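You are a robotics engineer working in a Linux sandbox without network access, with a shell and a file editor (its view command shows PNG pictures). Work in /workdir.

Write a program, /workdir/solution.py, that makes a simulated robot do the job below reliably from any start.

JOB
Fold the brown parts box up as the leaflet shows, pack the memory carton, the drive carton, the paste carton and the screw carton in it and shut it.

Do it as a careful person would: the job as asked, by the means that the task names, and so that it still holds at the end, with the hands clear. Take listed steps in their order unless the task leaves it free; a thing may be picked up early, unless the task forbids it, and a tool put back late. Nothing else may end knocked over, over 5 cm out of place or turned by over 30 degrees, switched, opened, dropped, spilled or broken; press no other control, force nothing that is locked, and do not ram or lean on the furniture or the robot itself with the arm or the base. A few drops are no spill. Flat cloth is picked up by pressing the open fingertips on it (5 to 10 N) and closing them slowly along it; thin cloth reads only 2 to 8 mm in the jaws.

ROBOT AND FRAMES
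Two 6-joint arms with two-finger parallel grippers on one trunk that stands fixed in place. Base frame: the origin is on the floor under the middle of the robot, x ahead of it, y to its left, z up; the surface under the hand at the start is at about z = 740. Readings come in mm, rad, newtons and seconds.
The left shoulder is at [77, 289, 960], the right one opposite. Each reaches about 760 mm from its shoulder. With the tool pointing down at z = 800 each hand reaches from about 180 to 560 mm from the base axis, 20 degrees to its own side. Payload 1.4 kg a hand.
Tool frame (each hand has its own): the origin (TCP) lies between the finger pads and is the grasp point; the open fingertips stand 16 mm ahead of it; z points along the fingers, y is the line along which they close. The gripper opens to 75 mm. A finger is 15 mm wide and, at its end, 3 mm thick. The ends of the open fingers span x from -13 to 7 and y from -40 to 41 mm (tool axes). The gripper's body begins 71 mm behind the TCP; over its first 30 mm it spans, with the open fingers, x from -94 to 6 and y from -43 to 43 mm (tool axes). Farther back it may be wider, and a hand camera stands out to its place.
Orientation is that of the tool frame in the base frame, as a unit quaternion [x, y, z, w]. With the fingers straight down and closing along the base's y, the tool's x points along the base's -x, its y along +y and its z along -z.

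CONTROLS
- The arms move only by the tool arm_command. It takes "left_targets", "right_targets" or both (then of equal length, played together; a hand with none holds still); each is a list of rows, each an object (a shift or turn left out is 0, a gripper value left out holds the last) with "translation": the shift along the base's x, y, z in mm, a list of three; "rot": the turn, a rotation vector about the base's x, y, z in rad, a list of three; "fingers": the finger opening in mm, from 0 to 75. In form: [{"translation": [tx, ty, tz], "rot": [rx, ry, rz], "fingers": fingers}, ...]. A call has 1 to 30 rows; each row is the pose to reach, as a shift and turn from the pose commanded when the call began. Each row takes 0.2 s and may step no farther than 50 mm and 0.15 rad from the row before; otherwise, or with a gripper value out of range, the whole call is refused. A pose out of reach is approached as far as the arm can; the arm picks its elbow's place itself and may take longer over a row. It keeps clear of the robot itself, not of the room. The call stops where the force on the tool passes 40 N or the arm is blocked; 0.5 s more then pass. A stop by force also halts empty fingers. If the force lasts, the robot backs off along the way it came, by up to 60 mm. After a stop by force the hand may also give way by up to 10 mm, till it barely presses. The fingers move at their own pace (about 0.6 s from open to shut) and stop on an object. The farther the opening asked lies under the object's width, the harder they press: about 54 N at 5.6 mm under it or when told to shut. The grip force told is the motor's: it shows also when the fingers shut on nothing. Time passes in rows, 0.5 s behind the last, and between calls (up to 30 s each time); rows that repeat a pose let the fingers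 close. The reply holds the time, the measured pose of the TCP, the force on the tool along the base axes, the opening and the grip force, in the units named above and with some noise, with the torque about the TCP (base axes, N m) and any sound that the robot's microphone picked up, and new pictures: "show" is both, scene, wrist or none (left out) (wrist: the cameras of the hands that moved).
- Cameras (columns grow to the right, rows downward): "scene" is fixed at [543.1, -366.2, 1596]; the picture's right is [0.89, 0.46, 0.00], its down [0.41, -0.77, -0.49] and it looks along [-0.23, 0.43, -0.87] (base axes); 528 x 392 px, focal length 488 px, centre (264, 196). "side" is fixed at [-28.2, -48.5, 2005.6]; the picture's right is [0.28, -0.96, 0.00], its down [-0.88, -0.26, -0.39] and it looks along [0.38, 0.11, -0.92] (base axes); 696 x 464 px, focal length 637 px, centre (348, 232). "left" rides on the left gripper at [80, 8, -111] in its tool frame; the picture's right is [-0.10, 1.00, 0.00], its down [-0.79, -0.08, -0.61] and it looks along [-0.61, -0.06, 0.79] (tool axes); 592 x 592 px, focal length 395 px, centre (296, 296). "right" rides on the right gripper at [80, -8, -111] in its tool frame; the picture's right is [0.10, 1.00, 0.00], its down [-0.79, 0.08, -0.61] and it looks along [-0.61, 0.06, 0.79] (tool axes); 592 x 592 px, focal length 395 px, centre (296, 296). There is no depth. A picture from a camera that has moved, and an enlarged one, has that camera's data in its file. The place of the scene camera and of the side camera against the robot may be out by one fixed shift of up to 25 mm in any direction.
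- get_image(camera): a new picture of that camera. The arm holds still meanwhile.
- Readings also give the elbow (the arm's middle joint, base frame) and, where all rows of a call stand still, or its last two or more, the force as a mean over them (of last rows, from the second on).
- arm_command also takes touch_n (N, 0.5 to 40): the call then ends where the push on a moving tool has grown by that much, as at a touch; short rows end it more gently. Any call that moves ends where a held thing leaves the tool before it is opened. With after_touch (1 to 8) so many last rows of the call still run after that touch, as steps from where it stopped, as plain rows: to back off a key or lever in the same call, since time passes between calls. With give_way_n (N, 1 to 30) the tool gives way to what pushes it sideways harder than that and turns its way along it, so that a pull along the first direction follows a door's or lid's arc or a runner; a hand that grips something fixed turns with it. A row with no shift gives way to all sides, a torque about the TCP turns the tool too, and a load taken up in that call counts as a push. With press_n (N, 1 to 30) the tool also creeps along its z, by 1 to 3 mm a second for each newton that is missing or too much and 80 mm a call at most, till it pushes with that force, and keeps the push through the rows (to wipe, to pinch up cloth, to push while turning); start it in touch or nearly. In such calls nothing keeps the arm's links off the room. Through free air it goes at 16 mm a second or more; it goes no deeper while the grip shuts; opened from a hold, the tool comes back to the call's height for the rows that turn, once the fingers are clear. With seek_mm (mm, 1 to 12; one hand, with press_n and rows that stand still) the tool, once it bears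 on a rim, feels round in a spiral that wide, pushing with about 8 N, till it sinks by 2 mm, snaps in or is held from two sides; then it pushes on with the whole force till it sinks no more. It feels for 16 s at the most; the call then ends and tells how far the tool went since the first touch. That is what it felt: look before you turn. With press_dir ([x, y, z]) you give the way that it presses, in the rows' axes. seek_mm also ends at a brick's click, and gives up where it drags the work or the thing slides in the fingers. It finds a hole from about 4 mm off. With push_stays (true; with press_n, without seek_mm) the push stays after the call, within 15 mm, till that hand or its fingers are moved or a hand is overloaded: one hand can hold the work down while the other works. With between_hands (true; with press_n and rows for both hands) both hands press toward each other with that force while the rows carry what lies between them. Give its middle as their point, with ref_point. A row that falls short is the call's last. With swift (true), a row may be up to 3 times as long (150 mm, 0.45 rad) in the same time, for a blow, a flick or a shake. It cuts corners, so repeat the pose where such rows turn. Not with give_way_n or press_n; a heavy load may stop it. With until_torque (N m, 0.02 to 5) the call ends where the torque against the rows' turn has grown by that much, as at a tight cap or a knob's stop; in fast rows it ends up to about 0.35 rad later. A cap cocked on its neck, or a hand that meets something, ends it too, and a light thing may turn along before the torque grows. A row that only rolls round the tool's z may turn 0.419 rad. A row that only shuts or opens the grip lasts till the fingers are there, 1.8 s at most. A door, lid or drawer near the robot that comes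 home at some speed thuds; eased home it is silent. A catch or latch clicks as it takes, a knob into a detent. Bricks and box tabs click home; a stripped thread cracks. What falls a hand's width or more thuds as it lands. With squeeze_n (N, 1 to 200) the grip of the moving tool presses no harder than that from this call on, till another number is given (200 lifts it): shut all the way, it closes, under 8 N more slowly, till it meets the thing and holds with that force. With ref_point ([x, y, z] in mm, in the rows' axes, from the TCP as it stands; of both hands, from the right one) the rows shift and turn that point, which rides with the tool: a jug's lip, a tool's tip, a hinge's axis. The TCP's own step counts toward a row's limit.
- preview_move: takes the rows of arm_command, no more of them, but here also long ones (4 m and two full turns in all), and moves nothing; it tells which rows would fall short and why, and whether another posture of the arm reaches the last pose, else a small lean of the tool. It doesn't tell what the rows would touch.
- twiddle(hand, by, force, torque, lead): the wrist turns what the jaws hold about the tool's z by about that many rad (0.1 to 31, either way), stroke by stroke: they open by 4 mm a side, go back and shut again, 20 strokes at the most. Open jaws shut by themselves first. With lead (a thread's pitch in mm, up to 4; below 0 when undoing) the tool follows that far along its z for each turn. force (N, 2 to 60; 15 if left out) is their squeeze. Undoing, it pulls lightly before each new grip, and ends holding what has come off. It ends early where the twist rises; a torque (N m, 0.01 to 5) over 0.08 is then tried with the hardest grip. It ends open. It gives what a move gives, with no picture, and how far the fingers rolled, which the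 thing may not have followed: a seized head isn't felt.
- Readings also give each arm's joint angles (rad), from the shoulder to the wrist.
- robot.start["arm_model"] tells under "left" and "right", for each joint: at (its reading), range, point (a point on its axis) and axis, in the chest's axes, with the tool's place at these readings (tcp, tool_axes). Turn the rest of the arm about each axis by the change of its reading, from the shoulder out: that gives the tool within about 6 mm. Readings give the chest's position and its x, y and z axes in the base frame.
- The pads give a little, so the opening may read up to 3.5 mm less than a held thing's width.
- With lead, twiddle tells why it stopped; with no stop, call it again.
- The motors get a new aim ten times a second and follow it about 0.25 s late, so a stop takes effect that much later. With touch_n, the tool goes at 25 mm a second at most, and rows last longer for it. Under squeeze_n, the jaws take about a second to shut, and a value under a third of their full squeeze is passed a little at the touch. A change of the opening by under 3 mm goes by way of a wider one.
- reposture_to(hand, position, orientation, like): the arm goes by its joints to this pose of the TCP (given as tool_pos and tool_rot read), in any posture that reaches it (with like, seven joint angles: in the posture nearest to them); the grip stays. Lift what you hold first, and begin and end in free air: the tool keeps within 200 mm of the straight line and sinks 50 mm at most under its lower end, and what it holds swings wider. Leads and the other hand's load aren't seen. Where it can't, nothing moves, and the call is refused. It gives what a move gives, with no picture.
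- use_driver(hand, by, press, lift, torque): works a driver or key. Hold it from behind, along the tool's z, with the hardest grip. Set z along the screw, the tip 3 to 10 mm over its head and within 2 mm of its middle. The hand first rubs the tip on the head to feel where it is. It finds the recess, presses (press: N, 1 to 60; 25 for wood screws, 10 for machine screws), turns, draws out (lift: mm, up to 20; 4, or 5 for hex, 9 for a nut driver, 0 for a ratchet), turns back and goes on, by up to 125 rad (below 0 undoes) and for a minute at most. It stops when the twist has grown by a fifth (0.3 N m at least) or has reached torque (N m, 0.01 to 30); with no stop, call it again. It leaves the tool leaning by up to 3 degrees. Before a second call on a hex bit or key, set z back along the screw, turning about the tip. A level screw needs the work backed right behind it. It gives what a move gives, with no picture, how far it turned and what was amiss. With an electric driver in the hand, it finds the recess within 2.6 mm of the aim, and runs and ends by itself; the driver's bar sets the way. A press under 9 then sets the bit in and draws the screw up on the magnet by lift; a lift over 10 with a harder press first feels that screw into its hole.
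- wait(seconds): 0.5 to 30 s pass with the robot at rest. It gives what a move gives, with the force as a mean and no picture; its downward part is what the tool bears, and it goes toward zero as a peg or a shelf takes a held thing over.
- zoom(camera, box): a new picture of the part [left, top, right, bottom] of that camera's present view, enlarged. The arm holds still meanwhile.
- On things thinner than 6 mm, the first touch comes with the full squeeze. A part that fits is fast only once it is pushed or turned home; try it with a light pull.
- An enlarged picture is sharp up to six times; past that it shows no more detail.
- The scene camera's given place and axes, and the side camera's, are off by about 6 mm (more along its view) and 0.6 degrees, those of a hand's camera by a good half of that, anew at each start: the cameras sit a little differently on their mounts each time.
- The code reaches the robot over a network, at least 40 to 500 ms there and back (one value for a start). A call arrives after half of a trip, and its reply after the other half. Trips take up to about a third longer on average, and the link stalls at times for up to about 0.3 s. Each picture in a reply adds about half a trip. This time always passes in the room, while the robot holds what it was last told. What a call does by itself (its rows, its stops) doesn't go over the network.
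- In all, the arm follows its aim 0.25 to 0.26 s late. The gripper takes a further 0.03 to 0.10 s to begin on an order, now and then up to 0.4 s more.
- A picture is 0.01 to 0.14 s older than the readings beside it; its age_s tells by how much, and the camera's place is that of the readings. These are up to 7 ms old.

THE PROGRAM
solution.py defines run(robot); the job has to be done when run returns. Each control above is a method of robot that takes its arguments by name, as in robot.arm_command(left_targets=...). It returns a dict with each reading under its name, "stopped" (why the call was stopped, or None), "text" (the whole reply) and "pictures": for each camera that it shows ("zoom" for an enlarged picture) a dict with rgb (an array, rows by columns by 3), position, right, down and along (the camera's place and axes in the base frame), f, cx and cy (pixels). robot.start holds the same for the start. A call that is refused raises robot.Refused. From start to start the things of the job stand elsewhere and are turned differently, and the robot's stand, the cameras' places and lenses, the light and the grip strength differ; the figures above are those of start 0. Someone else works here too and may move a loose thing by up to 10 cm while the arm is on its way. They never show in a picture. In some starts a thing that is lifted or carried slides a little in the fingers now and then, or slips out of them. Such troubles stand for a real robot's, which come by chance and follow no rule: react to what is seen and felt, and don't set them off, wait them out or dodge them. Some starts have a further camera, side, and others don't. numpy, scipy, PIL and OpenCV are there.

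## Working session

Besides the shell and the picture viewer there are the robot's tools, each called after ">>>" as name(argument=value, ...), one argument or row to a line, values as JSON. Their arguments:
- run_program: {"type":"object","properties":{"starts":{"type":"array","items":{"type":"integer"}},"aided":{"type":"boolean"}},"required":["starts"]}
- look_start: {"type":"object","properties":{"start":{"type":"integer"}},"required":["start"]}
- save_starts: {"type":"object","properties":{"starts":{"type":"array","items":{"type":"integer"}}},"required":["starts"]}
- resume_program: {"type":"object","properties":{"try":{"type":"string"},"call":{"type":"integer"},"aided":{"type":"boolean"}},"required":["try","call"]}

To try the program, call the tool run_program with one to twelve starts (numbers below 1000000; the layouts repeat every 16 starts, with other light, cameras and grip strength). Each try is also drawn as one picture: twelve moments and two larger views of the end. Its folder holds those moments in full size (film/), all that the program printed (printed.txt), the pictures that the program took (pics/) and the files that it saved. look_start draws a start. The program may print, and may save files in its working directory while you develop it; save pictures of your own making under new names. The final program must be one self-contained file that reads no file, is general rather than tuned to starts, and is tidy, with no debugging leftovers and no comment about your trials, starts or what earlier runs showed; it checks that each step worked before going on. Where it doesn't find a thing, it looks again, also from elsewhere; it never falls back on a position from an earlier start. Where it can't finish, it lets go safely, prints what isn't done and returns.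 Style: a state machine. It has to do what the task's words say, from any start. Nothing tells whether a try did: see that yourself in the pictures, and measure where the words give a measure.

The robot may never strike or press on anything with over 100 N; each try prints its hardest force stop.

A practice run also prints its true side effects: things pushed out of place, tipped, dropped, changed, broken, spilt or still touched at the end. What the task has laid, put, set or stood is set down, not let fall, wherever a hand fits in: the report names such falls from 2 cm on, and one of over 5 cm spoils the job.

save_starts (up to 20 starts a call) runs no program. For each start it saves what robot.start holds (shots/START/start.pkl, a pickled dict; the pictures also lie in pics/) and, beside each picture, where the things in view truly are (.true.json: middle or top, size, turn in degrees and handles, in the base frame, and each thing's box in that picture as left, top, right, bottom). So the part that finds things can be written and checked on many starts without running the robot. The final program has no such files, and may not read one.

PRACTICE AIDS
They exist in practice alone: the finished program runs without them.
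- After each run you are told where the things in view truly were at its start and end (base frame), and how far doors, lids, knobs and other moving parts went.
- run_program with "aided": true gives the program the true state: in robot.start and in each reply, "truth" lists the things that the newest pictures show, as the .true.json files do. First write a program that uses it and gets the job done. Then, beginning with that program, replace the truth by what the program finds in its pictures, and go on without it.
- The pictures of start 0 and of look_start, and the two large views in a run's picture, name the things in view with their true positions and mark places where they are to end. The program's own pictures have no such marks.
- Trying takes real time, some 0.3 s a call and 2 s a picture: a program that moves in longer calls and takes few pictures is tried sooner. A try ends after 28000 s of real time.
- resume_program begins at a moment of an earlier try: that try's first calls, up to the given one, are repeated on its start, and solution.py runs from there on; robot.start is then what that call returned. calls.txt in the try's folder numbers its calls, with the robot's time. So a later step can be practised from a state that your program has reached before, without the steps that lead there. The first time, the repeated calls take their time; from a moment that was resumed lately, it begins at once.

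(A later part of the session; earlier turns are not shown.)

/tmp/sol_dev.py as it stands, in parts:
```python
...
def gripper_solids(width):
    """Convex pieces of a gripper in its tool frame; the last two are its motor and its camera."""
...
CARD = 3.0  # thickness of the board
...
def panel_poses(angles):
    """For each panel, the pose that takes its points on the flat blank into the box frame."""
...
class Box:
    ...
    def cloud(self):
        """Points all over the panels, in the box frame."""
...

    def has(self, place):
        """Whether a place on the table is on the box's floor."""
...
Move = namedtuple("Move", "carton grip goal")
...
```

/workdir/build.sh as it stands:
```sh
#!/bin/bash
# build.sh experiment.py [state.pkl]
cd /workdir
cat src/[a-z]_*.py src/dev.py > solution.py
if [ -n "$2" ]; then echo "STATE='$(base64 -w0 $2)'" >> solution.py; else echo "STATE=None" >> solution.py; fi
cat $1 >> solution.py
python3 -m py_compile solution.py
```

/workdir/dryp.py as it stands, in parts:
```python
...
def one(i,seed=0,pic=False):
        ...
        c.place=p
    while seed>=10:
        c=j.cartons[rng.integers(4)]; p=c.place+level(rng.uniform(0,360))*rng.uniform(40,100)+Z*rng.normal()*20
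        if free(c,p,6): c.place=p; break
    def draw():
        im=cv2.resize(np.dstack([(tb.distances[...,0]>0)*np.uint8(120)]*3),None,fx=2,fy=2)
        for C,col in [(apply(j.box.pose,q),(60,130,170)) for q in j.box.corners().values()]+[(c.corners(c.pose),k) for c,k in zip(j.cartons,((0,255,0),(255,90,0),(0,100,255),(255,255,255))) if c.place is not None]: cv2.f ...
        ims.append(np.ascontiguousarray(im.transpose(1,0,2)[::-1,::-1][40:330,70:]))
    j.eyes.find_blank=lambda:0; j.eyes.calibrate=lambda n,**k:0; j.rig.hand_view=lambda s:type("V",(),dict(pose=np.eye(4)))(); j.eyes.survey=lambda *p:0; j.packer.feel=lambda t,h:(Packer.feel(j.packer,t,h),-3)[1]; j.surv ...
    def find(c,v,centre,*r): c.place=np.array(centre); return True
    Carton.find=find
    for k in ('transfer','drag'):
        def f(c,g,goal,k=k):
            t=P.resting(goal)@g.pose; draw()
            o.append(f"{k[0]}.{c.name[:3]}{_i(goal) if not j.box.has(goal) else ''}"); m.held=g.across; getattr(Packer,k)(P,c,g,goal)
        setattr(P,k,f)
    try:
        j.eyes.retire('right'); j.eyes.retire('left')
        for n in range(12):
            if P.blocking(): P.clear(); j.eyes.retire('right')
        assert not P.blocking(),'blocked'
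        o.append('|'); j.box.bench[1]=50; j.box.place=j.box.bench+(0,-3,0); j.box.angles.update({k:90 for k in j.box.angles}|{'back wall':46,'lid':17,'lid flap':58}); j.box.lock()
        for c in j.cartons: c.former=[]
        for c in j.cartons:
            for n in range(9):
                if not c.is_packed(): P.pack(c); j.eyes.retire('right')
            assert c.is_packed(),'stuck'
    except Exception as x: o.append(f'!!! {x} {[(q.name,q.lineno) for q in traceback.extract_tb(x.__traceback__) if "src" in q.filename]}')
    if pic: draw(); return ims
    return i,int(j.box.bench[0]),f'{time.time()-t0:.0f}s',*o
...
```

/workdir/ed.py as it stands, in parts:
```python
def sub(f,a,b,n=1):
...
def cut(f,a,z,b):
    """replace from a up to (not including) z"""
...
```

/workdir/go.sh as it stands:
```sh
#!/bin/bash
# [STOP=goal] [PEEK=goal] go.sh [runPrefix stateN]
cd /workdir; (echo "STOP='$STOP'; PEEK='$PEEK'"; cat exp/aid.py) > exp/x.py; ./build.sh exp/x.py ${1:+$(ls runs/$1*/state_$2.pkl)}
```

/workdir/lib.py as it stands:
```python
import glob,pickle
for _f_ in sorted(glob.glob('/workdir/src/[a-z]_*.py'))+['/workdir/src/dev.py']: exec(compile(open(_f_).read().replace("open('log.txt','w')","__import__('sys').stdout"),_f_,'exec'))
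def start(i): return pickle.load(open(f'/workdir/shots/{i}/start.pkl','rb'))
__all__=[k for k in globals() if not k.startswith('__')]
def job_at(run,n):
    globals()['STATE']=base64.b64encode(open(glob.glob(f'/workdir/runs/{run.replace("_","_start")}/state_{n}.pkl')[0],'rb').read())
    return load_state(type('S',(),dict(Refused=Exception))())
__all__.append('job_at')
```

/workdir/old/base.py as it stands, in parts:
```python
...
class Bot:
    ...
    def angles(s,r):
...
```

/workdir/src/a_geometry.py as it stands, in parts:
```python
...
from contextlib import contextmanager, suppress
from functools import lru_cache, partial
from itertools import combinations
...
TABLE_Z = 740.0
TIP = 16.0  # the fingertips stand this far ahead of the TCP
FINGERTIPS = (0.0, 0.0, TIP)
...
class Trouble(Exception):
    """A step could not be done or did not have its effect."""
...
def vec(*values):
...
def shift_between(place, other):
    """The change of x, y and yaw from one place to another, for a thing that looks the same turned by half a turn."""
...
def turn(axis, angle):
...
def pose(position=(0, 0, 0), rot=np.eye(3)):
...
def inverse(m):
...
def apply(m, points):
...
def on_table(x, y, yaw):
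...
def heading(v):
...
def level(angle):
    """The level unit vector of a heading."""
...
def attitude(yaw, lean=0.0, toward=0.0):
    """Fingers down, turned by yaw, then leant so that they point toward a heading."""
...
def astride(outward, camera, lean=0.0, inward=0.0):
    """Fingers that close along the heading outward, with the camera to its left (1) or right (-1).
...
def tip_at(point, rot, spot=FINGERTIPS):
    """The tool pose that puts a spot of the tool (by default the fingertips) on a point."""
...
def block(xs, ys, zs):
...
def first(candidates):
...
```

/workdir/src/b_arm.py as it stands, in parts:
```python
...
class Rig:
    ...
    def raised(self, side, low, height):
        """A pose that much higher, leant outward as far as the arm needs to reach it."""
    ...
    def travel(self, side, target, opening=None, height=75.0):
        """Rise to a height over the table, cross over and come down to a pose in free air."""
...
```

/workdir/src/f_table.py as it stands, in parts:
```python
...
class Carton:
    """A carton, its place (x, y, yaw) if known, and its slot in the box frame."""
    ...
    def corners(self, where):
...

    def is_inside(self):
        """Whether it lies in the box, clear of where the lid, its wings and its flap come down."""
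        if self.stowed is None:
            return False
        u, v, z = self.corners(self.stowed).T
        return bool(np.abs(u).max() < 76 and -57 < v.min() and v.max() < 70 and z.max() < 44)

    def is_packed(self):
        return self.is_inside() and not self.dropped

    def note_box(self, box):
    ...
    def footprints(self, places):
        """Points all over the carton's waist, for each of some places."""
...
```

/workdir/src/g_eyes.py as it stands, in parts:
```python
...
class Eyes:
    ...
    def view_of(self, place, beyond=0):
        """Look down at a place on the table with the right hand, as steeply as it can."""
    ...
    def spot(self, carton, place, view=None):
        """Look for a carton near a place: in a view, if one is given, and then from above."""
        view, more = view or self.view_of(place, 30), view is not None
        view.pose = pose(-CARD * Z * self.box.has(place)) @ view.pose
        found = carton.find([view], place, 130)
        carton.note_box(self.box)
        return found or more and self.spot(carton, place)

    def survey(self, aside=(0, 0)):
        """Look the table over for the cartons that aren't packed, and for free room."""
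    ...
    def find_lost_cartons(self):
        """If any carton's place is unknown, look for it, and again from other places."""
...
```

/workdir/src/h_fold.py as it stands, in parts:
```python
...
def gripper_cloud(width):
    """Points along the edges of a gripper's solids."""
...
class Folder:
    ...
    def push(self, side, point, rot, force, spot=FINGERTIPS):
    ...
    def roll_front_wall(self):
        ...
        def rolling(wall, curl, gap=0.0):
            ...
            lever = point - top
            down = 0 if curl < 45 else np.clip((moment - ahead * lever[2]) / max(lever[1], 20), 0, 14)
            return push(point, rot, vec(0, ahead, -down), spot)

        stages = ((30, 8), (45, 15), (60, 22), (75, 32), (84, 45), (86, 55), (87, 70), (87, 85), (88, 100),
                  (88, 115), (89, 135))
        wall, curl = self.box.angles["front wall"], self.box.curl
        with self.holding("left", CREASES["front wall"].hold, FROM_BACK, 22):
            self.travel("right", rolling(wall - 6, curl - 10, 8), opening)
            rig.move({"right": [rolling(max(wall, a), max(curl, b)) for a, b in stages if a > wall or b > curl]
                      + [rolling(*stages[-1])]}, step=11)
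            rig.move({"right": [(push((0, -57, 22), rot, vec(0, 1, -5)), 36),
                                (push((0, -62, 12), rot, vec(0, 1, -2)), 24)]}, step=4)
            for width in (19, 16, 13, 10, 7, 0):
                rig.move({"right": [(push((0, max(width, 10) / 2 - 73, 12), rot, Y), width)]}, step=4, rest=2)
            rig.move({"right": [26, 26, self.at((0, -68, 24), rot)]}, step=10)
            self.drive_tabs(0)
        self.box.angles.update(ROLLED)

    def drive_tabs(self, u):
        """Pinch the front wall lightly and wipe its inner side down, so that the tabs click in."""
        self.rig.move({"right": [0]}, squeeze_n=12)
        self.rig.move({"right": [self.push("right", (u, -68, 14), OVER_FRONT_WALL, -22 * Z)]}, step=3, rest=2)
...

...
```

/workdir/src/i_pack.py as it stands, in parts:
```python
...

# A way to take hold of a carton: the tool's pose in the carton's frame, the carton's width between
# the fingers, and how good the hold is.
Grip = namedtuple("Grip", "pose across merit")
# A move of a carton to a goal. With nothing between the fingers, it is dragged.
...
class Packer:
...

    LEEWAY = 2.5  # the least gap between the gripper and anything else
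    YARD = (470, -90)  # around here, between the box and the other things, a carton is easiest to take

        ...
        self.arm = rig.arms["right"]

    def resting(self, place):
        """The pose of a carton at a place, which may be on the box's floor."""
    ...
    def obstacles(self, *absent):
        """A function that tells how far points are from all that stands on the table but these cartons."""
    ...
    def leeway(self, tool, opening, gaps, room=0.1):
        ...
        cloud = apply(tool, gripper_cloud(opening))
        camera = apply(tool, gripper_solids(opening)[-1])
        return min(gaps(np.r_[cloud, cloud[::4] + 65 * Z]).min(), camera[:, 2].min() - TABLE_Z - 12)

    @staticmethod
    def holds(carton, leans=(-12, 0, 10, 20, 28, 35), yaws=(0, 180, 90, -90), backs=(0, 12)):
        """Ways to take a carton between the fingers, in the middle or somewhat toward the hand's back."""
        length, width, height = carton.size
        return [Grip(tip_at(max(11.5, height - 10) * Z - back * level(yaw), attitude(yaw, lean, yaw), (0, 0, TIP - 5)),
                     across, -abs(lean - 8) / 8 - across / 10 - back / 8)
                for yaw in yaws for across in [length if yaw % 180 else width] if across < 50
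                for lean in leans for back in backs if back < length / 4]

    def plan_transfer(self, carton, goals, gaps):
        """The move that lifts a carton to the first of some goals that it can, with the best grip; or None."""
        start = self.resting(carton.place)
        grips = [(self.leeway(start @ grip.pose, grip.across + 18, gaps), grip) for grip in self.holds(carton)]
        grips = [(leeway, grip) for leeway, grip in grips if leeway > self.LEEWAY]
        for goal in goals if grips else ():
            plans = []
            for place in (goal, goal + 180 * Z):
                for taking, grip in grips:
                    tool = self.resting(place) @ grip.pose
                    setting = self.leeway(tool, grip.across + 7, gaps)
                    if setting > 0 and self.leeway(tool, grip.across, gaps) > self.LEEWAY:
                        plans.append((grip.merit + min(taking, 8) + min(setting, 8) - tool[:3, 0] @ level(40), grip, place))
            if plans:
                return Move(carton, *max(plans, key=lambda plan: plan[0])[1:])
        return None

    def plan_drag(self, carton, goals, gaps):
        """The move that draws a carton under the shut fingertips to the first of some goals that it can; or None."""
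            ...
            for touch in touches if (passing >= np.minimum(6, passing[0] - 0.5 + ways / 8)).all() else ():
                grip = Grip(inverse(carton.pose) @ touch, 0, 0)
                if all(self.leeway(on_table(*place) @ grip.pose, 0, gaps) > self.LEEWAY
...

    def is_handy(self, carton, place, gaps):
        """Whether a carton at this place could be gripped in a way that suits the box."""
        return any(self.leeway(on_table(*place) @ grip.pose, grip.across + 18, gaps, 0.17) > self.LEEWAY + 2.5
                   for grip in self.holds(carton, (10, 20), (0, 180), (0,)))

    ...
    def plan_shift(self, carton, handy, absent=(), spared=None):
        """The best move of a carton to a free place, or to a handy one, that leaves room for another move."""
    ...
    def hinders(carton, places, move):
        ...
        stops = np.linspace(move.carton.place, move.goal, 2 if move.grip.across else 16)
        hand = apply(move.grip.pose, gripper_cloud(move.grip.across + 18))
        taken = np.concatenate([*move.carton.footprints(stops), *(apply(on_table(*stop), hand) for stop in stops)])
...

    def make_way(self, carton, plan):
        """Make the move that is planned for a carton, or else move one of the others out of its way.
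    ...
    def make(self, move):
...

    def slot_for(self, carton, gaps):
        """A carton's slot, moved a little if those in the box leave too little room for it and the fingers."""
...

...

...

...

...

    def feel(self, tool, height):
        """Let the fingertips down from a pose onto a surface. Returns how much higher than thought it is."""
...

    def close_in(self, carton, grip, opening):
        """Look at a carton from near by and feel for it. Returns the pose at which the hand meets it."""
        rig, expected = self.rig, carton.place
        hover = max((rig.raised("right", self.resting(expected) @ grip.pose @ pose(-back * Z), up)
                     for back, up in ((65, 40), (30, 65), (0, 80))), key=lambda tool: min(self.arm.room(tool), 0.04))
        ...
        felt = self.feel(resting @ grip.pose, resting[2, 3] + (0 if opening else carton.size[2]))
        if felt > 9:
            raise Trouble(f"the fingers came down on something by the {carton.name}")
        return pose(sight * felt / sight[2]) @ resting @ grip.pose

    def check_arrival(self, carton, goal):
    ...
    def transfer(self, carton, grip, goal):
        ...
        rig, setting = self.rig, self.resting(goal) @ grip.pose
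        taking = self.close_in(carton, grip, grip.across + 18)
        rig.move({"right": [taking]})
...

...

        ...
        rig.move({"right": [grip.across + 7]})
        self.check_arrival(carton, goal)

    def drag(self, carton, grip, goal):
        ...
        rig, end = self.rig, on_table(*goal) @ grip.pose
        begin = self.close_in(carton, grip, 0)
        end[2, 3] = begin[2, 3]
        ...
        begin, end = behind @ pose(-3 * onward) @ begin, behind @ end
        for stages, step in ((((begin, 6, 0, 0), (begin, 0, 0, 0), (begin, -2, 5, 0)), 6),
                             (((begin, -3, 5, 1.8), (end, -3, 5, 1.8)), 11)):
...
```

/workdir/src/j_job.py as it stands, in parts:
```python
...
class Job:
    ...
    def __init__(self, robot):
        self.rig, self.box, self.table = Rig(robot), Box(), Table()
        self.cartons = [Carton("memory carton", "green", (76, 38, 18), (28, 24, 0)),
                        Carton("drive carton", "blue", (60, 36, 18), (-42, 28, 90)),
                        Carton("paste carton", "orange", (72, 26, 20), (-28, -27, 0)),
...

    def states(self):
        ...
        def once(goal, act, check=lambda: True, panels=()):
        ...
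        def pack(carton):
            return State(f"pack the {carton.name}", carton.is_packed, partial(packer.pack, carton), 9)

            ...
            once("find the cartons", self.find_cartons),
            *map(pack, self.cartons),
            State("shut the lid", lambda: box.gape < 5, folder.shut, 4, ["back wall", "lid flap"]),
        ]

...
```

```bash
cd /workdir && python3 - <<'E'
from ed import *
sub('i','''# A way to take hold of a carton: the tool's pose in the carton's frame, the carton's width between
# the fingers, and how good the hold is.
Grip = namedtuple("Grip", "pose across merit")''','''# A way to take hold of a carton: the tool's pose in the carton's frame, the carton's width between
# the fingers, their opening as they come down, and how good the hold is.
Grip = namedtuple("Grip", "pose across opening merit")''')
sub('i','''    YARD = (470, -90)''','''    BODY = (180, 868)  # the hand's camera keeps ahead of this x or over this z, for the robot's own base
    YARD = (470, -90)''')
sub('i','''        camera = apply(tool, gripper_solids(opening)[-1])
        return min(gaps(np.r_[cloud, cloud[::4] + 65 * Z]).min(), camera[:, 2].min() - TABLE_Z - 12)''','''        camera = apply(tool, gripper_solids(opening)[-1]).min(0)
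        return min(gaps(np.r_[cloud, cloud[::4] + 30 * Z, cloud[::4] + 65 * Z]).min(), camera[2] - TABLE_Z - 12,
                   max(camera[::2] - self.BODY))''')
cut('i','''    @staticmethod
    def holds(''','''    def plan_drag(''','''    @staticmethod
    def holds(carton, leans=(-12, 0, 10, 20, 28, 35), yaws=(0, 180, 90, -90), backs=(0, 12)):
        """Ways to take a carton between the fingers, in the middle or somewhat toward the hand's back."""
        length, width, height = carton.size
        return [Grip(tip_at(max(11.5, height - 10) * Z - back * level(yaw), attitude(yaw, lean, yaw), (0, 0, TIP - 5)),
                     across, across + (18 if carton.stowed is None else 12), -abs(lean - 8) / 8 - across / 10 - back / 8)
                for yaw in yaws for across in [length if yaw % 180 else width] if across < 50
                for lean in leans for back in backs if back < length / 4]

    def plan_transfer(self, carton, goals, gaps):
        """The move that lifts a carton to the first of some goals that it can, with the best grip; or None."""
        def leeway(place, grip, opening):
            return self.leeway(self.resting(place) @ grip.pose, opening, gaps)

        grips = [(leeway(carton.place, grip, grip.opening), grip) for grip in self.holds(carton)]
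        grips = [(taking, grip) for taking, grip in grips if taking > (self.LEEWAY if carton.stowed is None else 0)]
        for goal in goals if grips else ():
            plans = [(grip.merit + min(taking, 8) + min(setting, 8) - grip.pose[:3, 0] @ level(40 - place[2]), grip, place)
                     for place in (goal, goal + 180 * Z) for taking, grip in grips
                     for setting in [leeway(place, grip, grip.across + 7)]
                     if setting > 0 and leeway(place, grip, grip.across) > self.LEEWAY]
            if plans:
                return Move(carton, *max(plans, key=lambda plan: plan[0])[1:])
        return None

''')
sub('i','Grip(inverse(carton.pose) @ touch, 0, 0)','Grip(inverse(carton.pose) @ touch, 0, 0, 0)')
sub('i','on_table(*place) @ grip.pose, grip.across + 18, gaps, 0.17)','on_table(*place) @ grip.pose, grip.opening, gaps, 0.17)')
sub('i','gripper_cloud(move.grip.across + 18)','gripper_cloud(move.grip.opening)')
cut('i','''    def slot_for(''','''    def feel(''','''    def slots_for(self, carton, gaps):
        """Places at or near a carton's slot that leave room for it and the fingers, the best first."""
        grip = self.holds(carton, (22,), (0,), (0,))[0]
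        fingers = apply(grip.pose, gripper_cloud(grip.across + 7))
        needed = np.r_[fingers[fingers[:, 2] < 55], carton.footprints([(0, 0, 0)])[0] - TABLE_Z * Z]
        slots = []
        for offset in block(range(-12, 13, 3), range(-8, 9, 2), (0,)):
            u, v, yaw = carton.slot + offset
            place = vec(*apply(self.box.pose, (u, v, 0))[:2], self.box.place[2] + yaw)
            room = min(gaps(apply(self.resting(place), needed)).min(), carton.margin(pose((u, v, CARD), turn(Z, yaw))) - 2)
            if room > 0.5:
                slots.append((np.linalg.norm(offset) / 4 - min(room, 4), place))
        return [place for _, place in sorted(slots, key=lambda slot: slot[0])[:5]]

    def plan_stowing(self, carton, absent=()):
        gaps = self.obstacles(carton, *absent)
        return self.plan_transfer(carton, self.slots_for(carton, gaps), gaps)

    def pack(self, carton):
        """One move toward having a carton in its slot. One that fell into the box is set down anew if it can be."""
        self.eyes.find_lost_cartons()
        if carton.is_inside():
            carton.dropped, astray = False, [carton] * carton.dropped
        elif self.slots_for(carton, self.obstacles(carton)):
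            astray = []
        else:
            astray = [other for other in self.cartons if other is not carton and other.stray > 4]
        move = first(self.plan_stowing(other) for other in sorted(astray, key=lambda other: -other.stray))
        if move:
            self.make(move)
        elif not carton.is_inside():
            self.make_way(carton, lambda absent: self.plan_stowing(carton, absent) or self.plan_shift(carton, True, absent))

    def check_contents(self):
        """Look into the box. A carton that doesn't show there, but on the table, is no longer packed."""
        unpacked = first(carton for carton in self.cartons if not carton.is_packed())
        if unpacked:
            self.pack(unpacked)
            return
        view = self.eyes.view_of(self.box.place, 30)
        for carton in self.cartons:
            former = carton.place, carton.stowed, carton.size
            if not self.eyes.spot(carton, carton.place, view):
                self.eyes.survey()
            if carton.place is None or carton.stowed is not None and not carton.is_inside():
                carton.place, carton.stowed, carton.size = former

''')
sub('i','''    def close_in(self, carton, grip, opening):''','''    def close_in(self, carton, grip):''')
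sub('i','''        rig, expected = self.rig, carton.place
''','''        rig, expected, opening = self.rig, carton.place, grip.opening
''')
sub('i','''        if felt > 9:
            raise Trouble(f"the fingers came down on something by the {carton.name}")
''','''        if felt > 9:
            raise Trouble(f"the fingers came down on something by the {carton.name}")
''')
sub('i','self.close_in(carton, grip, grip.across + 18)','self.close_in(carton, grip)')
sub('i','self.close_in(carton, grip, 0)','self.close_in(carton, grip)')
cut('i','''        for stages, step in ((((begin, 6, 0, 0)''','''        self.check_arrival(carton, goal)''','''
        def pressing(tool, up, press, pull):
            return rig.raised("right", self.arm.pushing(pose(up * Z) @ tool, pull * onward - press * Z), 0)

        rig.move({"right": [pressing(begin, 6, 0, 0), pressing(begin, 0, 0, 0), pressing(begin, -2, 5, 0)]}, step=6)
        rig.move({"right": [pressing(begin, -2.5, 5, 1.8), pressing(end, -2.5, 5, 1.8)]}, step=11)
        aim = end
        for _ in range(2):
            short = (apply(end, FINGERTIPS) - apply(self.arm.actual, FINGERTIPS)) * (1, 1, 0)
            aim = pose(short.clip(-18, 18)) @ aim
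            if np.linalg.norm(short) > 5 and self.arm.room(pressing(aim, -2.5, 5, 1.8)) > 0:
                rig.move({"right": [pressing(aim, -2.5, 5, 1.8)]}, step=6)
''')
cut('f','''    def is_inside(self):''','''    def is_packed(self):''','''    def margin(self, where):
        """How far the carton, at a pose in the box frame, is from where the lid, its wings and its flap come down."""
        u, v, z = self.corners(where).T
        return min(76 - np.abs(u).max(), v.min() + 57, 70 - v.max(), 44 - z.max())

    def is_inside(self):
        return self.stowed is not None and bool(self.margin(self.stowed) > 0)

    @property
    def stray(self):
        """How far from its slot it lies, if it is in the box."""
        if self.stowed is None:
            return 0.0
        return np.linalg.norm(shift_between(self.slot, vec(*self.stowed[:2, 3], heading(self.stowed[:, 0]))))

''')
cut('g','''        view, more = view or self.view_of(place, 30)''','''        carton.note_box(self.box)
        return found''','''        view, more = copy(view or self.view_of(place, 30)), view is not None
        view.pose = pose(-CARD * Z * self.box.has(place)) @ view.pose
        found = carton.find([view], place, 130)
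''')
sub('a','from functools','from copy import copy\nfrom functools')
sub('j','''            *map(pack, self.cartons),
''','''            *map(pack, self.cartons),
            once("see that all is in", packer.check_contents, lambda: all(map(Carton.is_packed, self.cartons))),
''')
sub('j','(-42, 28, 90)','(-40, 29, 90)')
sub('j','(28, 24, 0)','(28, 25, 0)')
# second roll
sub('h','''            self.travel("right", rolling(wall - 6, curl - 10, 8), opening)
''','''            if curl > 60:
                self.right_front_wall()
                wall = 88
            else:
                self.travel("right", rolling(wall - 6, curl - 10, 8), opening)
''')
sub('h','''[rolling(max(wall, a), max(curl, b)) for a, b in stages if a > wall or b > curl]
                      + [rolling(*stages[-1])]}, step=11)''','''[(rolling(max(wall, a), max(curl, b)), opening) for a, b in stages if a > wall or b > curl]
                      + [rolling(*stages[-1])]}, step=11)''')
sub('h','''    def drive_tabs(self, u):''','''    def right_front_wall(self):
        """Push a front wall that has sprung back half rolled upright with one finger, and bring the other over it."""
        rot = astride(-90, -1, -28, np.clip(130 - self.box.curl, 15, 36))

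        def pushing(wall, opening, force):
            spot = (3, -np.sign(rot[1, 1]) * opening / 2, TIP)
            point = apply(panel_poses({"front wall": wall})["front wall"], (0, -112, 0))
            return self.push("right", point, rot, force * Y, spot), opening

        begin = self.box.angles["front wall"]
        self.travel("right", pose(-16 * self.box.pose[:3, 1]) @ pushing(begin, 75, 0)[0], 75)
        self.rig.move({"right": [pushing(begin, 75, 0), pushing(90, 75, 4), pushing(90, 42, 4)]}, step=8)

    def drive_tabs(self, u):''')
E
grep -n "slot_for\|across + 18" src/*.py dryp.py; STOP=bring PEEK=roll ./go.sh 075_start85 331
```

```text
(no output)
```

>>> resume_program(
  try="075_start85",
  call=331,
  aided=true,
)

```text
start 85: the program ran to its end; ended at 689 s after 45 calls; force stops 0; side effects: none; picture: runs/077_start85/film.png
truly, at the start (base frame, mm): brown parts box middle [476.0, 196.0, 741.0], turned 5.0 degrees; memory carton middle [658.0, -131.0, 749.0], turned -38.0 degrees; brown parts box inside top [475.0, 198.0, 743.0], turned 5.0 degrees; drive carton middle [455.0, -109.0, 749.0], turned 174.0 degrees; paste carton middle [392.0, -31.0, 750.0], turned 144.0 degrees; screw carton middle [551.0, -116.0, 750.0], turned 126.0 degrees; thumb screw middle [383.0, -500.0, 789.0], turned -90.0 degrees; thumb screw middle [467.0, -500.0, 789.0], turned -90.0 degrees; black fan middle [425.0, -456.0, 775.0], turned -90.0 degrees; red shroud middle [425.0, -420.0, 787.0], turned -90.0 degrees; brown parts box left side middle [365.0, 186.0, 741.0], turned to 0.0 degrees (shut 90.0, open 0.0); brown parts box left back ear middle [356.0, 281.0, 741.0], turned to 0.0 degrees (shut 90.0, open 0.0); graphics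 card middle [421.0, -417.0, 766.0], turned -90.0 degrees; black fan middle [425.0, -384.0, 775.0], turned -90.0 degrees; thumb screw middle [383.0, -340.0, 789.0], turned -90.0 degrees; brown parts box left front ear middle [374.0, 89.0, 741.0], turned to -0.0 degrees (shut 90.0, open 0.0)
truly, at the end (base frame, mm): brown parts box middle [432.0, 155.0, 741.0], turned 1.0 degrees; memory carton middle [658.0, -131.0, 749.0], turned -38.0 degrees; brown parts box inside top [432.0, 157.0, 743.0], turned 1.0 degrees; drive carton middle [455.0, -109.0, 749.0], turned 174.0 degrees; paste carton middle [359.0, -120.0, 750.0], turned 146.0 degrees; screw carton middle [551.0, -116.0, 750.0], turned 126.0 degrees; brown parts box left back ear middle [372.0, 223.0, 767.0], turned to 89.9 degrees (shut 90.0, open 0.0); brown parts box left side middle [345.0, 154.0, 766.0], turned to 88.8 degrees (shut 90.0, open 0.0); brown parts box left lid wing middle [329.0, 344.0, 742.0], turned to 0.1 degrees (shut 90.0, open 0.0); brown parts box back wall middle [431.0, 251.0, 742.0], turned to 0.1 degrees (shut 90.0, open 0.0); yellow tray middle [405.0, -230.0, 752.0], turned -90.0 degrees; brown parts box left front ear middle [376.0, 86.0, 767.0], turned to 89.6 degrees (shut 90.0, open 0.0); brown parts box lid middle [430.0, 342.0, 742.0], turned to -0.2 degrees (shut 90.0, open 0.0); brown parts box wall top middle [433.0, 87.0, 791.0], turned to 79.3 degrees (shut 90.0, open 0.0); brown parts box right back ear middle [491.0, 223.0, 767.0], turned to 92.5 degrees (shut 90.0, open 0.0); brown parts box inner wall middle [433.0, 90.0, 768.0], turned to 99.7 degrees (shut 90.0, open 0.0)
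truly, parts that move: brown parts box left side turns from 90 (shut) to 0 (open) degrees: 0 at the start, 0 to 147.2 on the way, 88.8 at the end; brown parts box left back ear turns from 90 (shut) to 0 (open) degrees: 0 at the start, -26.4 to 155.7 on the way, 89.9 at the end; brown parts box left front ear turns from 90 (shut) to 0 (open) degrees: -0 at the start, -29.7 to 152.9 on the way, 89.6 at the end; brown parts box back wall turns from 90 (shut) to 0 (open) degrees: -0 at the start, -0 to 0.6 on the way, 0.1 at the end; brown parts box left lid wing turns from 90 (shut) to 0 (open) degrees: 0 at the start, 0 to 0.1 on the way, 0.1 at the end; brown parts box front wall turns from 90 (shut) to 0 (open) degrees: -0 at the start, -0.2 to 90.5 on the way, 89.5 at the end; brown parts box wall top turns from 90 (shut) to 0 (open) degrees: -0 at the start, -0.1 to 97.9 on the way, 79.3 at the end; brown parts box lid turns from 90 (shut) to 0 (open) degrees: -0 at the start, -0.3 to -0 on the way, -0.2 at the end
```

```bash
cd /workdir && grep -v "l tip" runs/077_start85/log.txt | cut -c1-110 | head -44 | grep -v " T " ; sed -i 's/j.eyes.survey=lambda \*p:0/j.eyes.survey=lambda *p:0/' dryp.py; OMP_NUM_THREADS=1 timeout 550 python3 dryp.py "[0]"
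```

```text
#334 0s roll in the inner wall -> [433.7 153.6   0.7] LS=88 RS=89 LF=93 RF=97 LB=91 RB=92 FW=53 WT=51 IW=60 q0
 #339 643s r tip(2.5,-77.3,48.5) lag(-0,1,2) F(-0,0,2) g74.9/0 dz24.4
 #340 646s r tip(3.4,-50.4,52.0) lag(-1,-13,-7) F(4,2,-0) g42.2/2 dz14.2
 #342 649s r tip(1.6,-64.8,34.3) lag(11,17,14) F(1,3,10) g50.4/1 dz0.7
 #344 652s r tip(-0.7,-60.9,10.6) lag(1,-2,-0) F(5,7,-0) g26.9/2 dz0.1
 #346 654s r tip(-0.2,-62.6,10.4) lag(-1,-4,-3) F(2,3,-0) g18.5/6 dz0.0
 #348 656s r tip(0.5,-66.3,11.8) lag(-0,-6,-1) F(-2,-3,0) g16.6/2 dz-0.1
   !#348 stopped in row 3 (right hand): the held thing left the tool; the commanded pose is now the measured o
 #349 656s r tip(0.6,-66.6,11.6) lag(-0,-6,-2) F(2,1,-0) g15.8/2 dz-0.1
   !#349 stopped in row 1 (right hand): the held thing left the tool; the commanded pose is now the measured o
 #350 657s r tip(0.1,-65.3,11.1) lag(-1,-5,-2) F(1,0,1) g15.8/2 dz0.0
 #352 659s r tip(0.4,-67.8,11.6) lag(-0,-6,-2) F(-0,-0,-0) g13.2/2 dz-0.0
   !#352 stopped in row 3 (right hand): the held thing left the tool; the commanded pose is now the measured o
 #353 660s r tip(0.6,-66.9,12.6) lag(-0,-5,-1) F(0,-1,-2) g13.2/2 dz-0.1
 #355 662s r tip(0.7,-68.8,12.0) lag(-0,-5,-1) F(2,2,0) g10.1/8 dz-0.1
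   !#355 stopped in row 3 (right hand): the held thing left the tool; the commanded pose is now the measured o
 #356 663s r tip(0.3,-67.9,12.1) lag(-1,-4,-1) F(3,0,-0) g9.4/4 dz-0.0
 #358 664s r tip(0.4,-68.2,12.1) lag(-0,-5,-1) F(-4,-6,-0) g8.6/31 dz-0.0
 #360 666s r tip(0.4,-68.1,12.1) lag(-0,-5,-1) F(-3,-5,1) g8.6/32 dz-0.0
 #362 668s r tip(0.1,-67.2,22.1) lag(0,1,-2) F(5,8,-2) g25.7/0 dz0.2
 #364 671s r tip(-0.8,-70.1,23.2) lag(-1,-2,-1) F(2,3,0) g8.9/18 dz-0.0
 #365 675s r tip(-5.7,-72.7,14.2) lag(23,15,25) F(-2,-3,24) g9.1/19 dz-0.2
   !#365 heard: click, click
 #367 678s r tip(0.5,-68.2,16.0) lag(1,-0,-0) F(-2,-2,0) g26.2/0 dz-0.1
 #368 681s r tip(-117.7,-261.7,241.7) lag(1,0,-1) F(2,2,2) g0.0/39 dz0.0
#376 688s roll in the inner wall -> [435.  150.6   1. ] LS=89 RS=91 LF=80 RF=110 LB=90 RB=92 FW=90 WT=80 IW=98
mem 211 cpu 5.43992453
0 0 395 2s | t.mem t.dri t.pas t.scr
0 1 395 3s t.scr | d.mem t.mem t.dri t.pas t.scr
0 2 395 2s | t.mem t.dri t.pas t.scr t.scr
0 3 436 2s | t.mem t.dri d.pas t.pas t.scr
0 4 395 3s t.mem | t.mem d.dri t.dri t.pas t.scr
0 5 424 3s t.pas | d.mem t.mem t.dri t.pas t.scr
0 6 426 4s d.mem | t.mem t.dri d.pas t.pas d.scr t.scr
0 7 436 3s t.mem d.pas t.dri | t.mem t.dri t.pas t.scr
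0 8 395 2s t.mem t.scr | t.mem t.dri t.pas t.scr
0 9 395 6s t.pas t.dri t.mem | t.mem t.dri t.dri t.dri t.pas d.scr t.scr
0 10 395 4s t.dri t.mem t.pas t.scr | t.mem t.mem t.dri t.pas t.scr
0 11 436 3s | t.mem d.dri t.dri t.pas d.scr t.scr
0 12 395 2s t.scr t.mem | t.mem t.dri t.pas t.scr
0 13 395 2s t.dri | t.mem t.dri t.pas t.scr
0 14 395 6s | t.mem t.dri d.pas t.pas t.scr t.scr
0 15 436 3s t.pas | t.mem t.dri t.pas d.scr t.scr
[0 0 0 0 1 3 8 2 0 1 1]
```

```bash
cd /workdir && python3 - <<'E'
from ed import *
sub('./dryp.py',"c.place=np.array(centre); return True","c.place=np.array(centre)+(rng.normal(size=3)*(2.5,2.5,1.5)+(2,0,0))*(c.place is None); return True")
sub('./dryp.py',"{'back wall':46,'lid':17,'lid flap':58})","{'back wall':rng.uniform(44,49),'lid':rng.uniform(19,26),'lid flap':rng.uniform(55,64),'left lid wing':97,'right lid wing':99,'left back ear':rng.uniform(87,95),'right back ear':rng.uniform(87,95)})")
sub('./dryp.py','j.box.bench+(0,-3,0)','j.box.bench+rng.normal(size=3)*(3,4,1.2)+(0,2,-1.5)')
sub('./dryp.py','''lambda s:type("V",(),dict(pose=np.eye(4)))()''','''lambda s:__import__("types").SimpleNamespace(pose=np.eye(4))''')
E
(OMP_NUM_THREADS=1 timeout 570 python3 dryp.py "[0,10,11,12]" > /tmp/a.txt &  OMP_NUM_THREADS=1 timeout 570 python3 dryp.py "[13,14,15,16]" > /tmp/b.txt; wait); grep -h '!!!\|^\[\|^1' /tmp/a.txt /tmp/b.txt | cut -c1-220
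```

```text
10 10 395 18s t.dri t.scr | d.pas t.dri t.scr d.scr t.pas d.dri t.scr t.dri t.pas !!! stuck []
[ 0  0  0  0  2 18 26 10  5  2  0  0  1]
[ 0  0  0  0  3 12 18 18  8  1  3  1]
```

```bash
cd /workdir && python3 - <<'E'
from ed import *
sub('j','partial(packer.pack, carton), 9)','partial(packer.pack, carton), 14)')
E
python3 dry.py "[((430,150,0),3)]"; ./go.sh; rm -rf runs/07[0123]_*/pics
```

```text
(no output)
```

>>> run_program(
  starts=[96,97,98,99,100,101,102,103,104,105,106,109],
  aided=true,
)

```text
start 96: the program ran to its end; ended at 1053 s after 558 calls; force stops 0; side effects: none; picture: runs/078_start96/film.png
truly, at the start (base frame, mm): brown parts box middle [424.0, 154.0, 741.0], turned 2.0 degrees; memory carton middle [430.0, -137.0, 749.0], turned -165.0 degrees; brown parts box inside top [424.0, 155.0, 743.0], turned 2.0 degrees; drive carton middle [450.0, -212.0, 749.0], turned 9.0 degrees; paste carton middle [544.0, -87.0, 750.0], turned -18.0 degrees; screw carton middle [625.0, -134.0, 750.0], turned -144.0 degrees; thumb screw middle [333.0, -600.0, 789.0], turned -90.0 degrees; red shroud middle [375.0, -520.0, 787.0], turned -90.0 degrees; thumb screw middle [333.0, -440.0, 789.0], turned -90.0 degrees; black fan middle [375.0, -556.0, 775.0], turned -90.0 degrees; black fan middle [375.0, -484.0, 775.0], turned -90.0 degrees; thumb screw middle [417.0, -600.0, 789.0], turned -90.0 degrees; graphics card middle [371.0, -517.0, 766.0], turned -90.0 degrees; thumb screw middle [417.0, -440.0, 789.0], turned -90.0 degrees; brown parts box left side middle [313.0, 150.0, 741.0], turned to 0.0 degrees (shut 90.0, open 0.0); brown parts box left front ear middle [316.0, 53.0, 742.0], turned to 0.0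 degrees (shut 90.0, open 0.0)
truly, at the end (base frame, mm): brown parts box middle [398.0, 62.0, 741.0], turned 0.0 degrees; memory carton middle [426.0, 88.0, 752.0], turned -180.0 degrees; brown parts box inside top [398.0, 63.0, 743.0], turned 0.0 degrees; drive carton middle [358.0, 90.0, 752.0], turned 90.0 degrees; paste carton middle [370.0, 35.0, 753.0], turned 0.0 degrees; screw carton middle [440.0, 33.0, 753.0], turned -90.0 degrees; brown parts box wall top middle [398.0, -7.0, 791.0], turned to 79.9 degrees (shut 90.0, open 0.0); brown parts box left front ear middle [340.0, -7.0, 766.0], turned to 89.6 degrees (shut 90.0, open 0.0); brown parts box front wall middle [398.0, -10.0, 766.0], turned to 89.5 degrees (shut 90.0, open 0.0); brown parts box left back ear middle [339.0, 130.0, 766.0], turned to 89.7 degrees (shut 90.0, open 0.0); brown parts box lid flap middle [398.0, 2.0, 770.0], turned to 86.9 degrees (shut 90.0, open 0.0); brown parts box inner wall middle [398.0, -3.0, 768.0], turned to 99.1 degrees (shut 90.0, open 0.0); brown parts box back wall middle [398.0, 134.0, 766.0], turned to 87.5 degrees (shut 90.0, open 0.0); brown parts box left lid wing middle [317.0, 66.0, 772.0], turned to 94.9 degrees (shut 90.0, open 0.0); brown parts box lid middle [398.0, 69.0, 790.0], turned to 92.7 degrees (shut 90.0, open 0.0); brown parts box left side middle [311.0, 62.0, 766.0], turned to 89.3 degrees (shut 90.0, open 0.0)
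truly, parts that move: brown parts box left side turns from 90 (shut) to 0 (open) degrees: 0 at the start, 0 to 147.1 on the way, 89.3 at the end; brown parts box left front ear turns from 90 (shut) to 0 (open) degrees: 0 at the start, -29.6 to 152.5 on the way, 89.6 at the end; brown parts box front wall turns from 90 (shut) to 0 (open) degrees: 0 at the start, -0.2 to 90.5 on the way, 89.5 at the end; brown parts box wall top turns from 90 (shut) to 0 (open) degrees: 0 at the start, 0 to 98 on the way, 79.9 at the end; brown parts box left back ear turns from 90 (shut) to 0 (open) degrees: 0 at the start, -27.5 to 158.5 on the way, 89.7 at the end; brown parts box inner wall turns from 90 (shut) to 0 (open) degrees: 0 at the start, 0 to 110.6 on the way, 99.1 at the end; brown parts box back wall turns from 90 (shut) to 0 (open) degrees: 0 at the start, -0.8 to 90.6 on the way, 87.5 at the end; brown parts box right side turns from 90 (shut) to 0 (open) degrees: 0 at the start, 0 to 147.5 on the way, 89.3 at the end

start 97: the program ran to its end; ended at 1315 s after 623 calls; force stops 0; side effects: none; picture: runs/078_start97/film.png
truly, at the start (base frame, mm): brown parts box middle [425.0, 198.0, 741.0], turned -12.0 degrees; memory carton middle [630.0, -162.0, 749.0], turned 116.0 degrees; brown parts box inside top [425.0, 200.0, 743.0], turned -12.0 degrees; drive carton middle [386.0, -157.0, 749.0], turned -82.0 degrees; paste carton middle [380.0, -68.0, 750.0], turned 5.0 degrees; screw carton middle [463.0, -50.0, 750.0], turned -73.0 degrees; brown parts box left side middle [316.0, 221.0, 741.0], turned to 0.0 degrees (shut 90.0, open 0.0); brown parts box left front ear middle [296.0, 126.0, 741.0], turned to -0.0 degrees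 (shut 90.0, open 0.0); brown parts box front wall middle [405.0, 104.0, 741.0], turned to -0.0 degrees (shut 90.0, open 0.0); brown parts box left back ear middle [336.0, 315.0, 741.0], turned to 0.0 degrees (shut 90.0, open 0.0); brown parts box wall top middle [399.0, 76.0, 741.0], turned to -0.0 degrees (shut 90.0, open 0.0); brown parts box back wall middle [445.0, 292.0, 741.0], turned to -0.0 degrees (shut 90.0, open 0.0); brown parts box inner wall middle [393.0, 50.0, 741.0], turned to -0.0 degrees (shut 90.0, open 0.0); yellow tray middle [355.0, -280.0, 752.0], turned -90.0 degrees; brown parts box right side middle [533.0, 175.0, 741.0], turned to 0.0 degrees (shut 90.0, open 0.0); brown parts box right front ear middle [513.0, 79.0, 741.0], turned to -0.0 degrees (shut 90.0, open 0.0)
truly, at the end (base frame, mm): brown parts box middle [398.0, 54.0, 741.0], turned -2.0 degrees; memory carton middle [425.0, 80.0, 752.0], turned -2.0 degrees; brown parts box inside top [398.0, 55.0, 743.0], turned -2.0 degrees; drive carton middle [356.0, 84.0, 752.0], turned -91.0 degrees; paste carton middle [370.0, 30.0, 753.0], turned -2.0 degrees; screw carton middle [439.0, 26.0, 753.0], turned -93.0 degrees; brown parts box wall top middle [396.0, -15.0, 791.0], turned to 81.7 degrees (shut 90.0, open 0.0); brown parts box left front ear middle [338.0, -13.0, 766.0], turned to 89.6 degrees (shut 90.0, open 0.0); brown parts box left back ear middle [341.0, 124.0, 766.0], turned to 89.6 degrees (shut 90.0, open 0.0); brown parts box front wall middle [396.0, -18.0, 766.0], turned to 89.5 degrees (shut 90.0, open 0.0); brown parts box inner wall middle [396.0, -11.0, 767.0], turned to 97.4 degrees (shut 90.0, open 0.0); brown parts box lid flap middle [396.0, -7.0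, 769.0], turned to 86.8 degrees (shut 90.0, open 0.0); brown parts box back wall middle [401.0, 126.0, 766.0], turned to 87.5 degrees (shut 90.0, open 0.0); brown parts box lid middle [398.0, 61.0, 790.0], turned to 92.9 degrees (shut 90.0, open 0.0); brown parts box right front ear middle [453.0, -17.0, 766.0], turned to 89.6 degrees (shut 90.0, open 0.0); brown parts box left lid wing middle [319.0, 61.0, 772.0], turned to 97.2 degrees (shut 90.0, open 0.0)
truly, parts that move: brown parts box left side turns from 90 (shut) to 0 (open) degrees: 0 at the start, 0 to 147.4 on the way, 89.3 at the end; brown parts box left front ear turns from 90 (shut) to 0 (open) degrees: -0 at the start, -30.8 to 154.3 on the way, 89.6 at the end; brown parts box front wall turns from 90 (shut) to 0 (open) degrees: -0 at the start, -0.3 to 90.4 on the way, 89.5 at the end; brown parts box left back ear turns from 90 (shut) to 0 (open) degrees: 0 at the start, -26.7 to 155.2 on the way, 89.6 at the end; brown parts box wall top turns from 90 (shut) to 0 (open) degrees: -0 at the start, -0.1 to 98.1 on the way, 81.7 at the end; brown parts box back wall turns from 90 (shut) to 0 (open) degrees: -0 at the start, -0.9 to 90.6 on the way, 87.5 at the end; brown parts box inner wall turns from 90 (shut) to 0 (open) degrees: -0 at the start, -0 to 103.5 on the way, 97.4 at the end; brown parts box right side turns from 90 (shut) to 0 (open) degrees: 0 at the start, 0 to 146.9 on the way, 89.3 at the end

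start 98: the program ran to its end; ended at 1050 s after 611 calls; force stops 0; side effects: none; picture: runs/078_start98/film.png
truly, at the start (base frame, mm): brown parts box middle [378.0, 143.0, 741.0], turned 19.0 degrees; memory carton middle [578.0, -169.0, 749.0], turned 20.0 degrees; brown parts box inside top [377.0, 144.0, 743.0], turned 19.0 degrees; drive carton middle [388.0, -111.0, 749.0], turned 96.0 degrees; paste carton middle [465.0, -85.0, 750.0], turned -100.0 degrees; screw carton middle [533.0, -63.0, 750.0], turned 158.0 degrees; brown parts box left side middle [273.0, 106.0, 741.0], turned to -0.0 degrees (shut 90.0, open 0.0); brown parts box left front ear middle [305.0, 14.0, 741.0], turned to -0.0 degrees (shut 90.0, open 0.0); brown parts box front wall middle [409.0, 52.0, 741.0], turned to -0.0 degrees (shut 90.0, open 0.0); brown parts box wall top middle [419.0, 26.0, 741.0], turned to -0.0 degrees (shut 90.0, open 0.0); brown parts box inner wall middle [428.0, 0.0, 741.0], turned to -0.0 degrees (shut 90.0, open 0.0); brown parts box left back ear middle [241.0, 197.0, 741.0], turned to 0.0 degrees (shut 90.0, open 0.0); brown parts box back wall middle [346.0, 234.0, 741.0], turned to -0.0 degrees (shut 90.0, open 0.0); brown parts box right side middle [483.0, 180.0, 741.0], turned to -0.0 degrees (shut 90.0, open 0.0); yellow tray middle [355.0, -280.0, 752.0], turned -90.0 degrees; brown parts box right front ear middle [515.0, 87.0, 741.0], turned to -0.0 degrees (shut 90.0, open 0.0)
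truly, at the end (base frame, mm): brown parts box middle [397.0, 48.0, 741.0], turned -1.0 degrees; brown parts box inside top [397.0, 50.0, 743.0], turned -1.0 degrees; drive carton middle [358.0, 77.0, 752.0], turned 90.0 degrees; paste carton middle [371.0, 23.0, 753.0], turned 179.0 degrees; screw carton middle [441.0, 19.0, 753.0], turned -92.0 degrees; brown parts box wall top middle [396.0, -20.0, 791.0], turned to 80.9 degrees (shut 90.0, open 0.0); brown parts box left front ear middle [338.0, -20.0, 766.0], turned to 89.6 degrees (shut 90.0, open 0.0); brown parts box front wall middle [396.0, -24.0, 766.0], turned to 89.5 degrees (shut 90.0, open 0.0); brown parts box inner wall middle [396.0, -17.0, 767.0], turned to 98.2 degrees (shut 90.0, open 0.0); brown parts box left back ear middle [338.0, 117.0, 766.0], turned to 89.7 degrees (shut 90.0, open 0.0); brown parts box lid flap middle [396.0, -12.0, 767.0], turned to 85.7 degrees (shut 90.0, open 0.0); brown parts box back wall middle [398.0, 121.0, 766.0], turned to 87.6 degrees (shut 90.0, open 0.0); brown parts box lid middle [397.0, 55.0, 789.0], turned to 94.0 degrees (shut 90.0, open 0.0); brown parts box left lid wing middle [317.0, 54.0, 770.0], turned to 95.6 degrees (shut 90.0, open 0.0); brown parts box left side middle [310.0, 49.0, 766.0], turned to 89.5 degrees (shut 90.0, open 0.0); brown parts box right front ear middle [453.0, -21.0, 766.0], turned to 89.6 degrees (shut 90.0, open 0.0)
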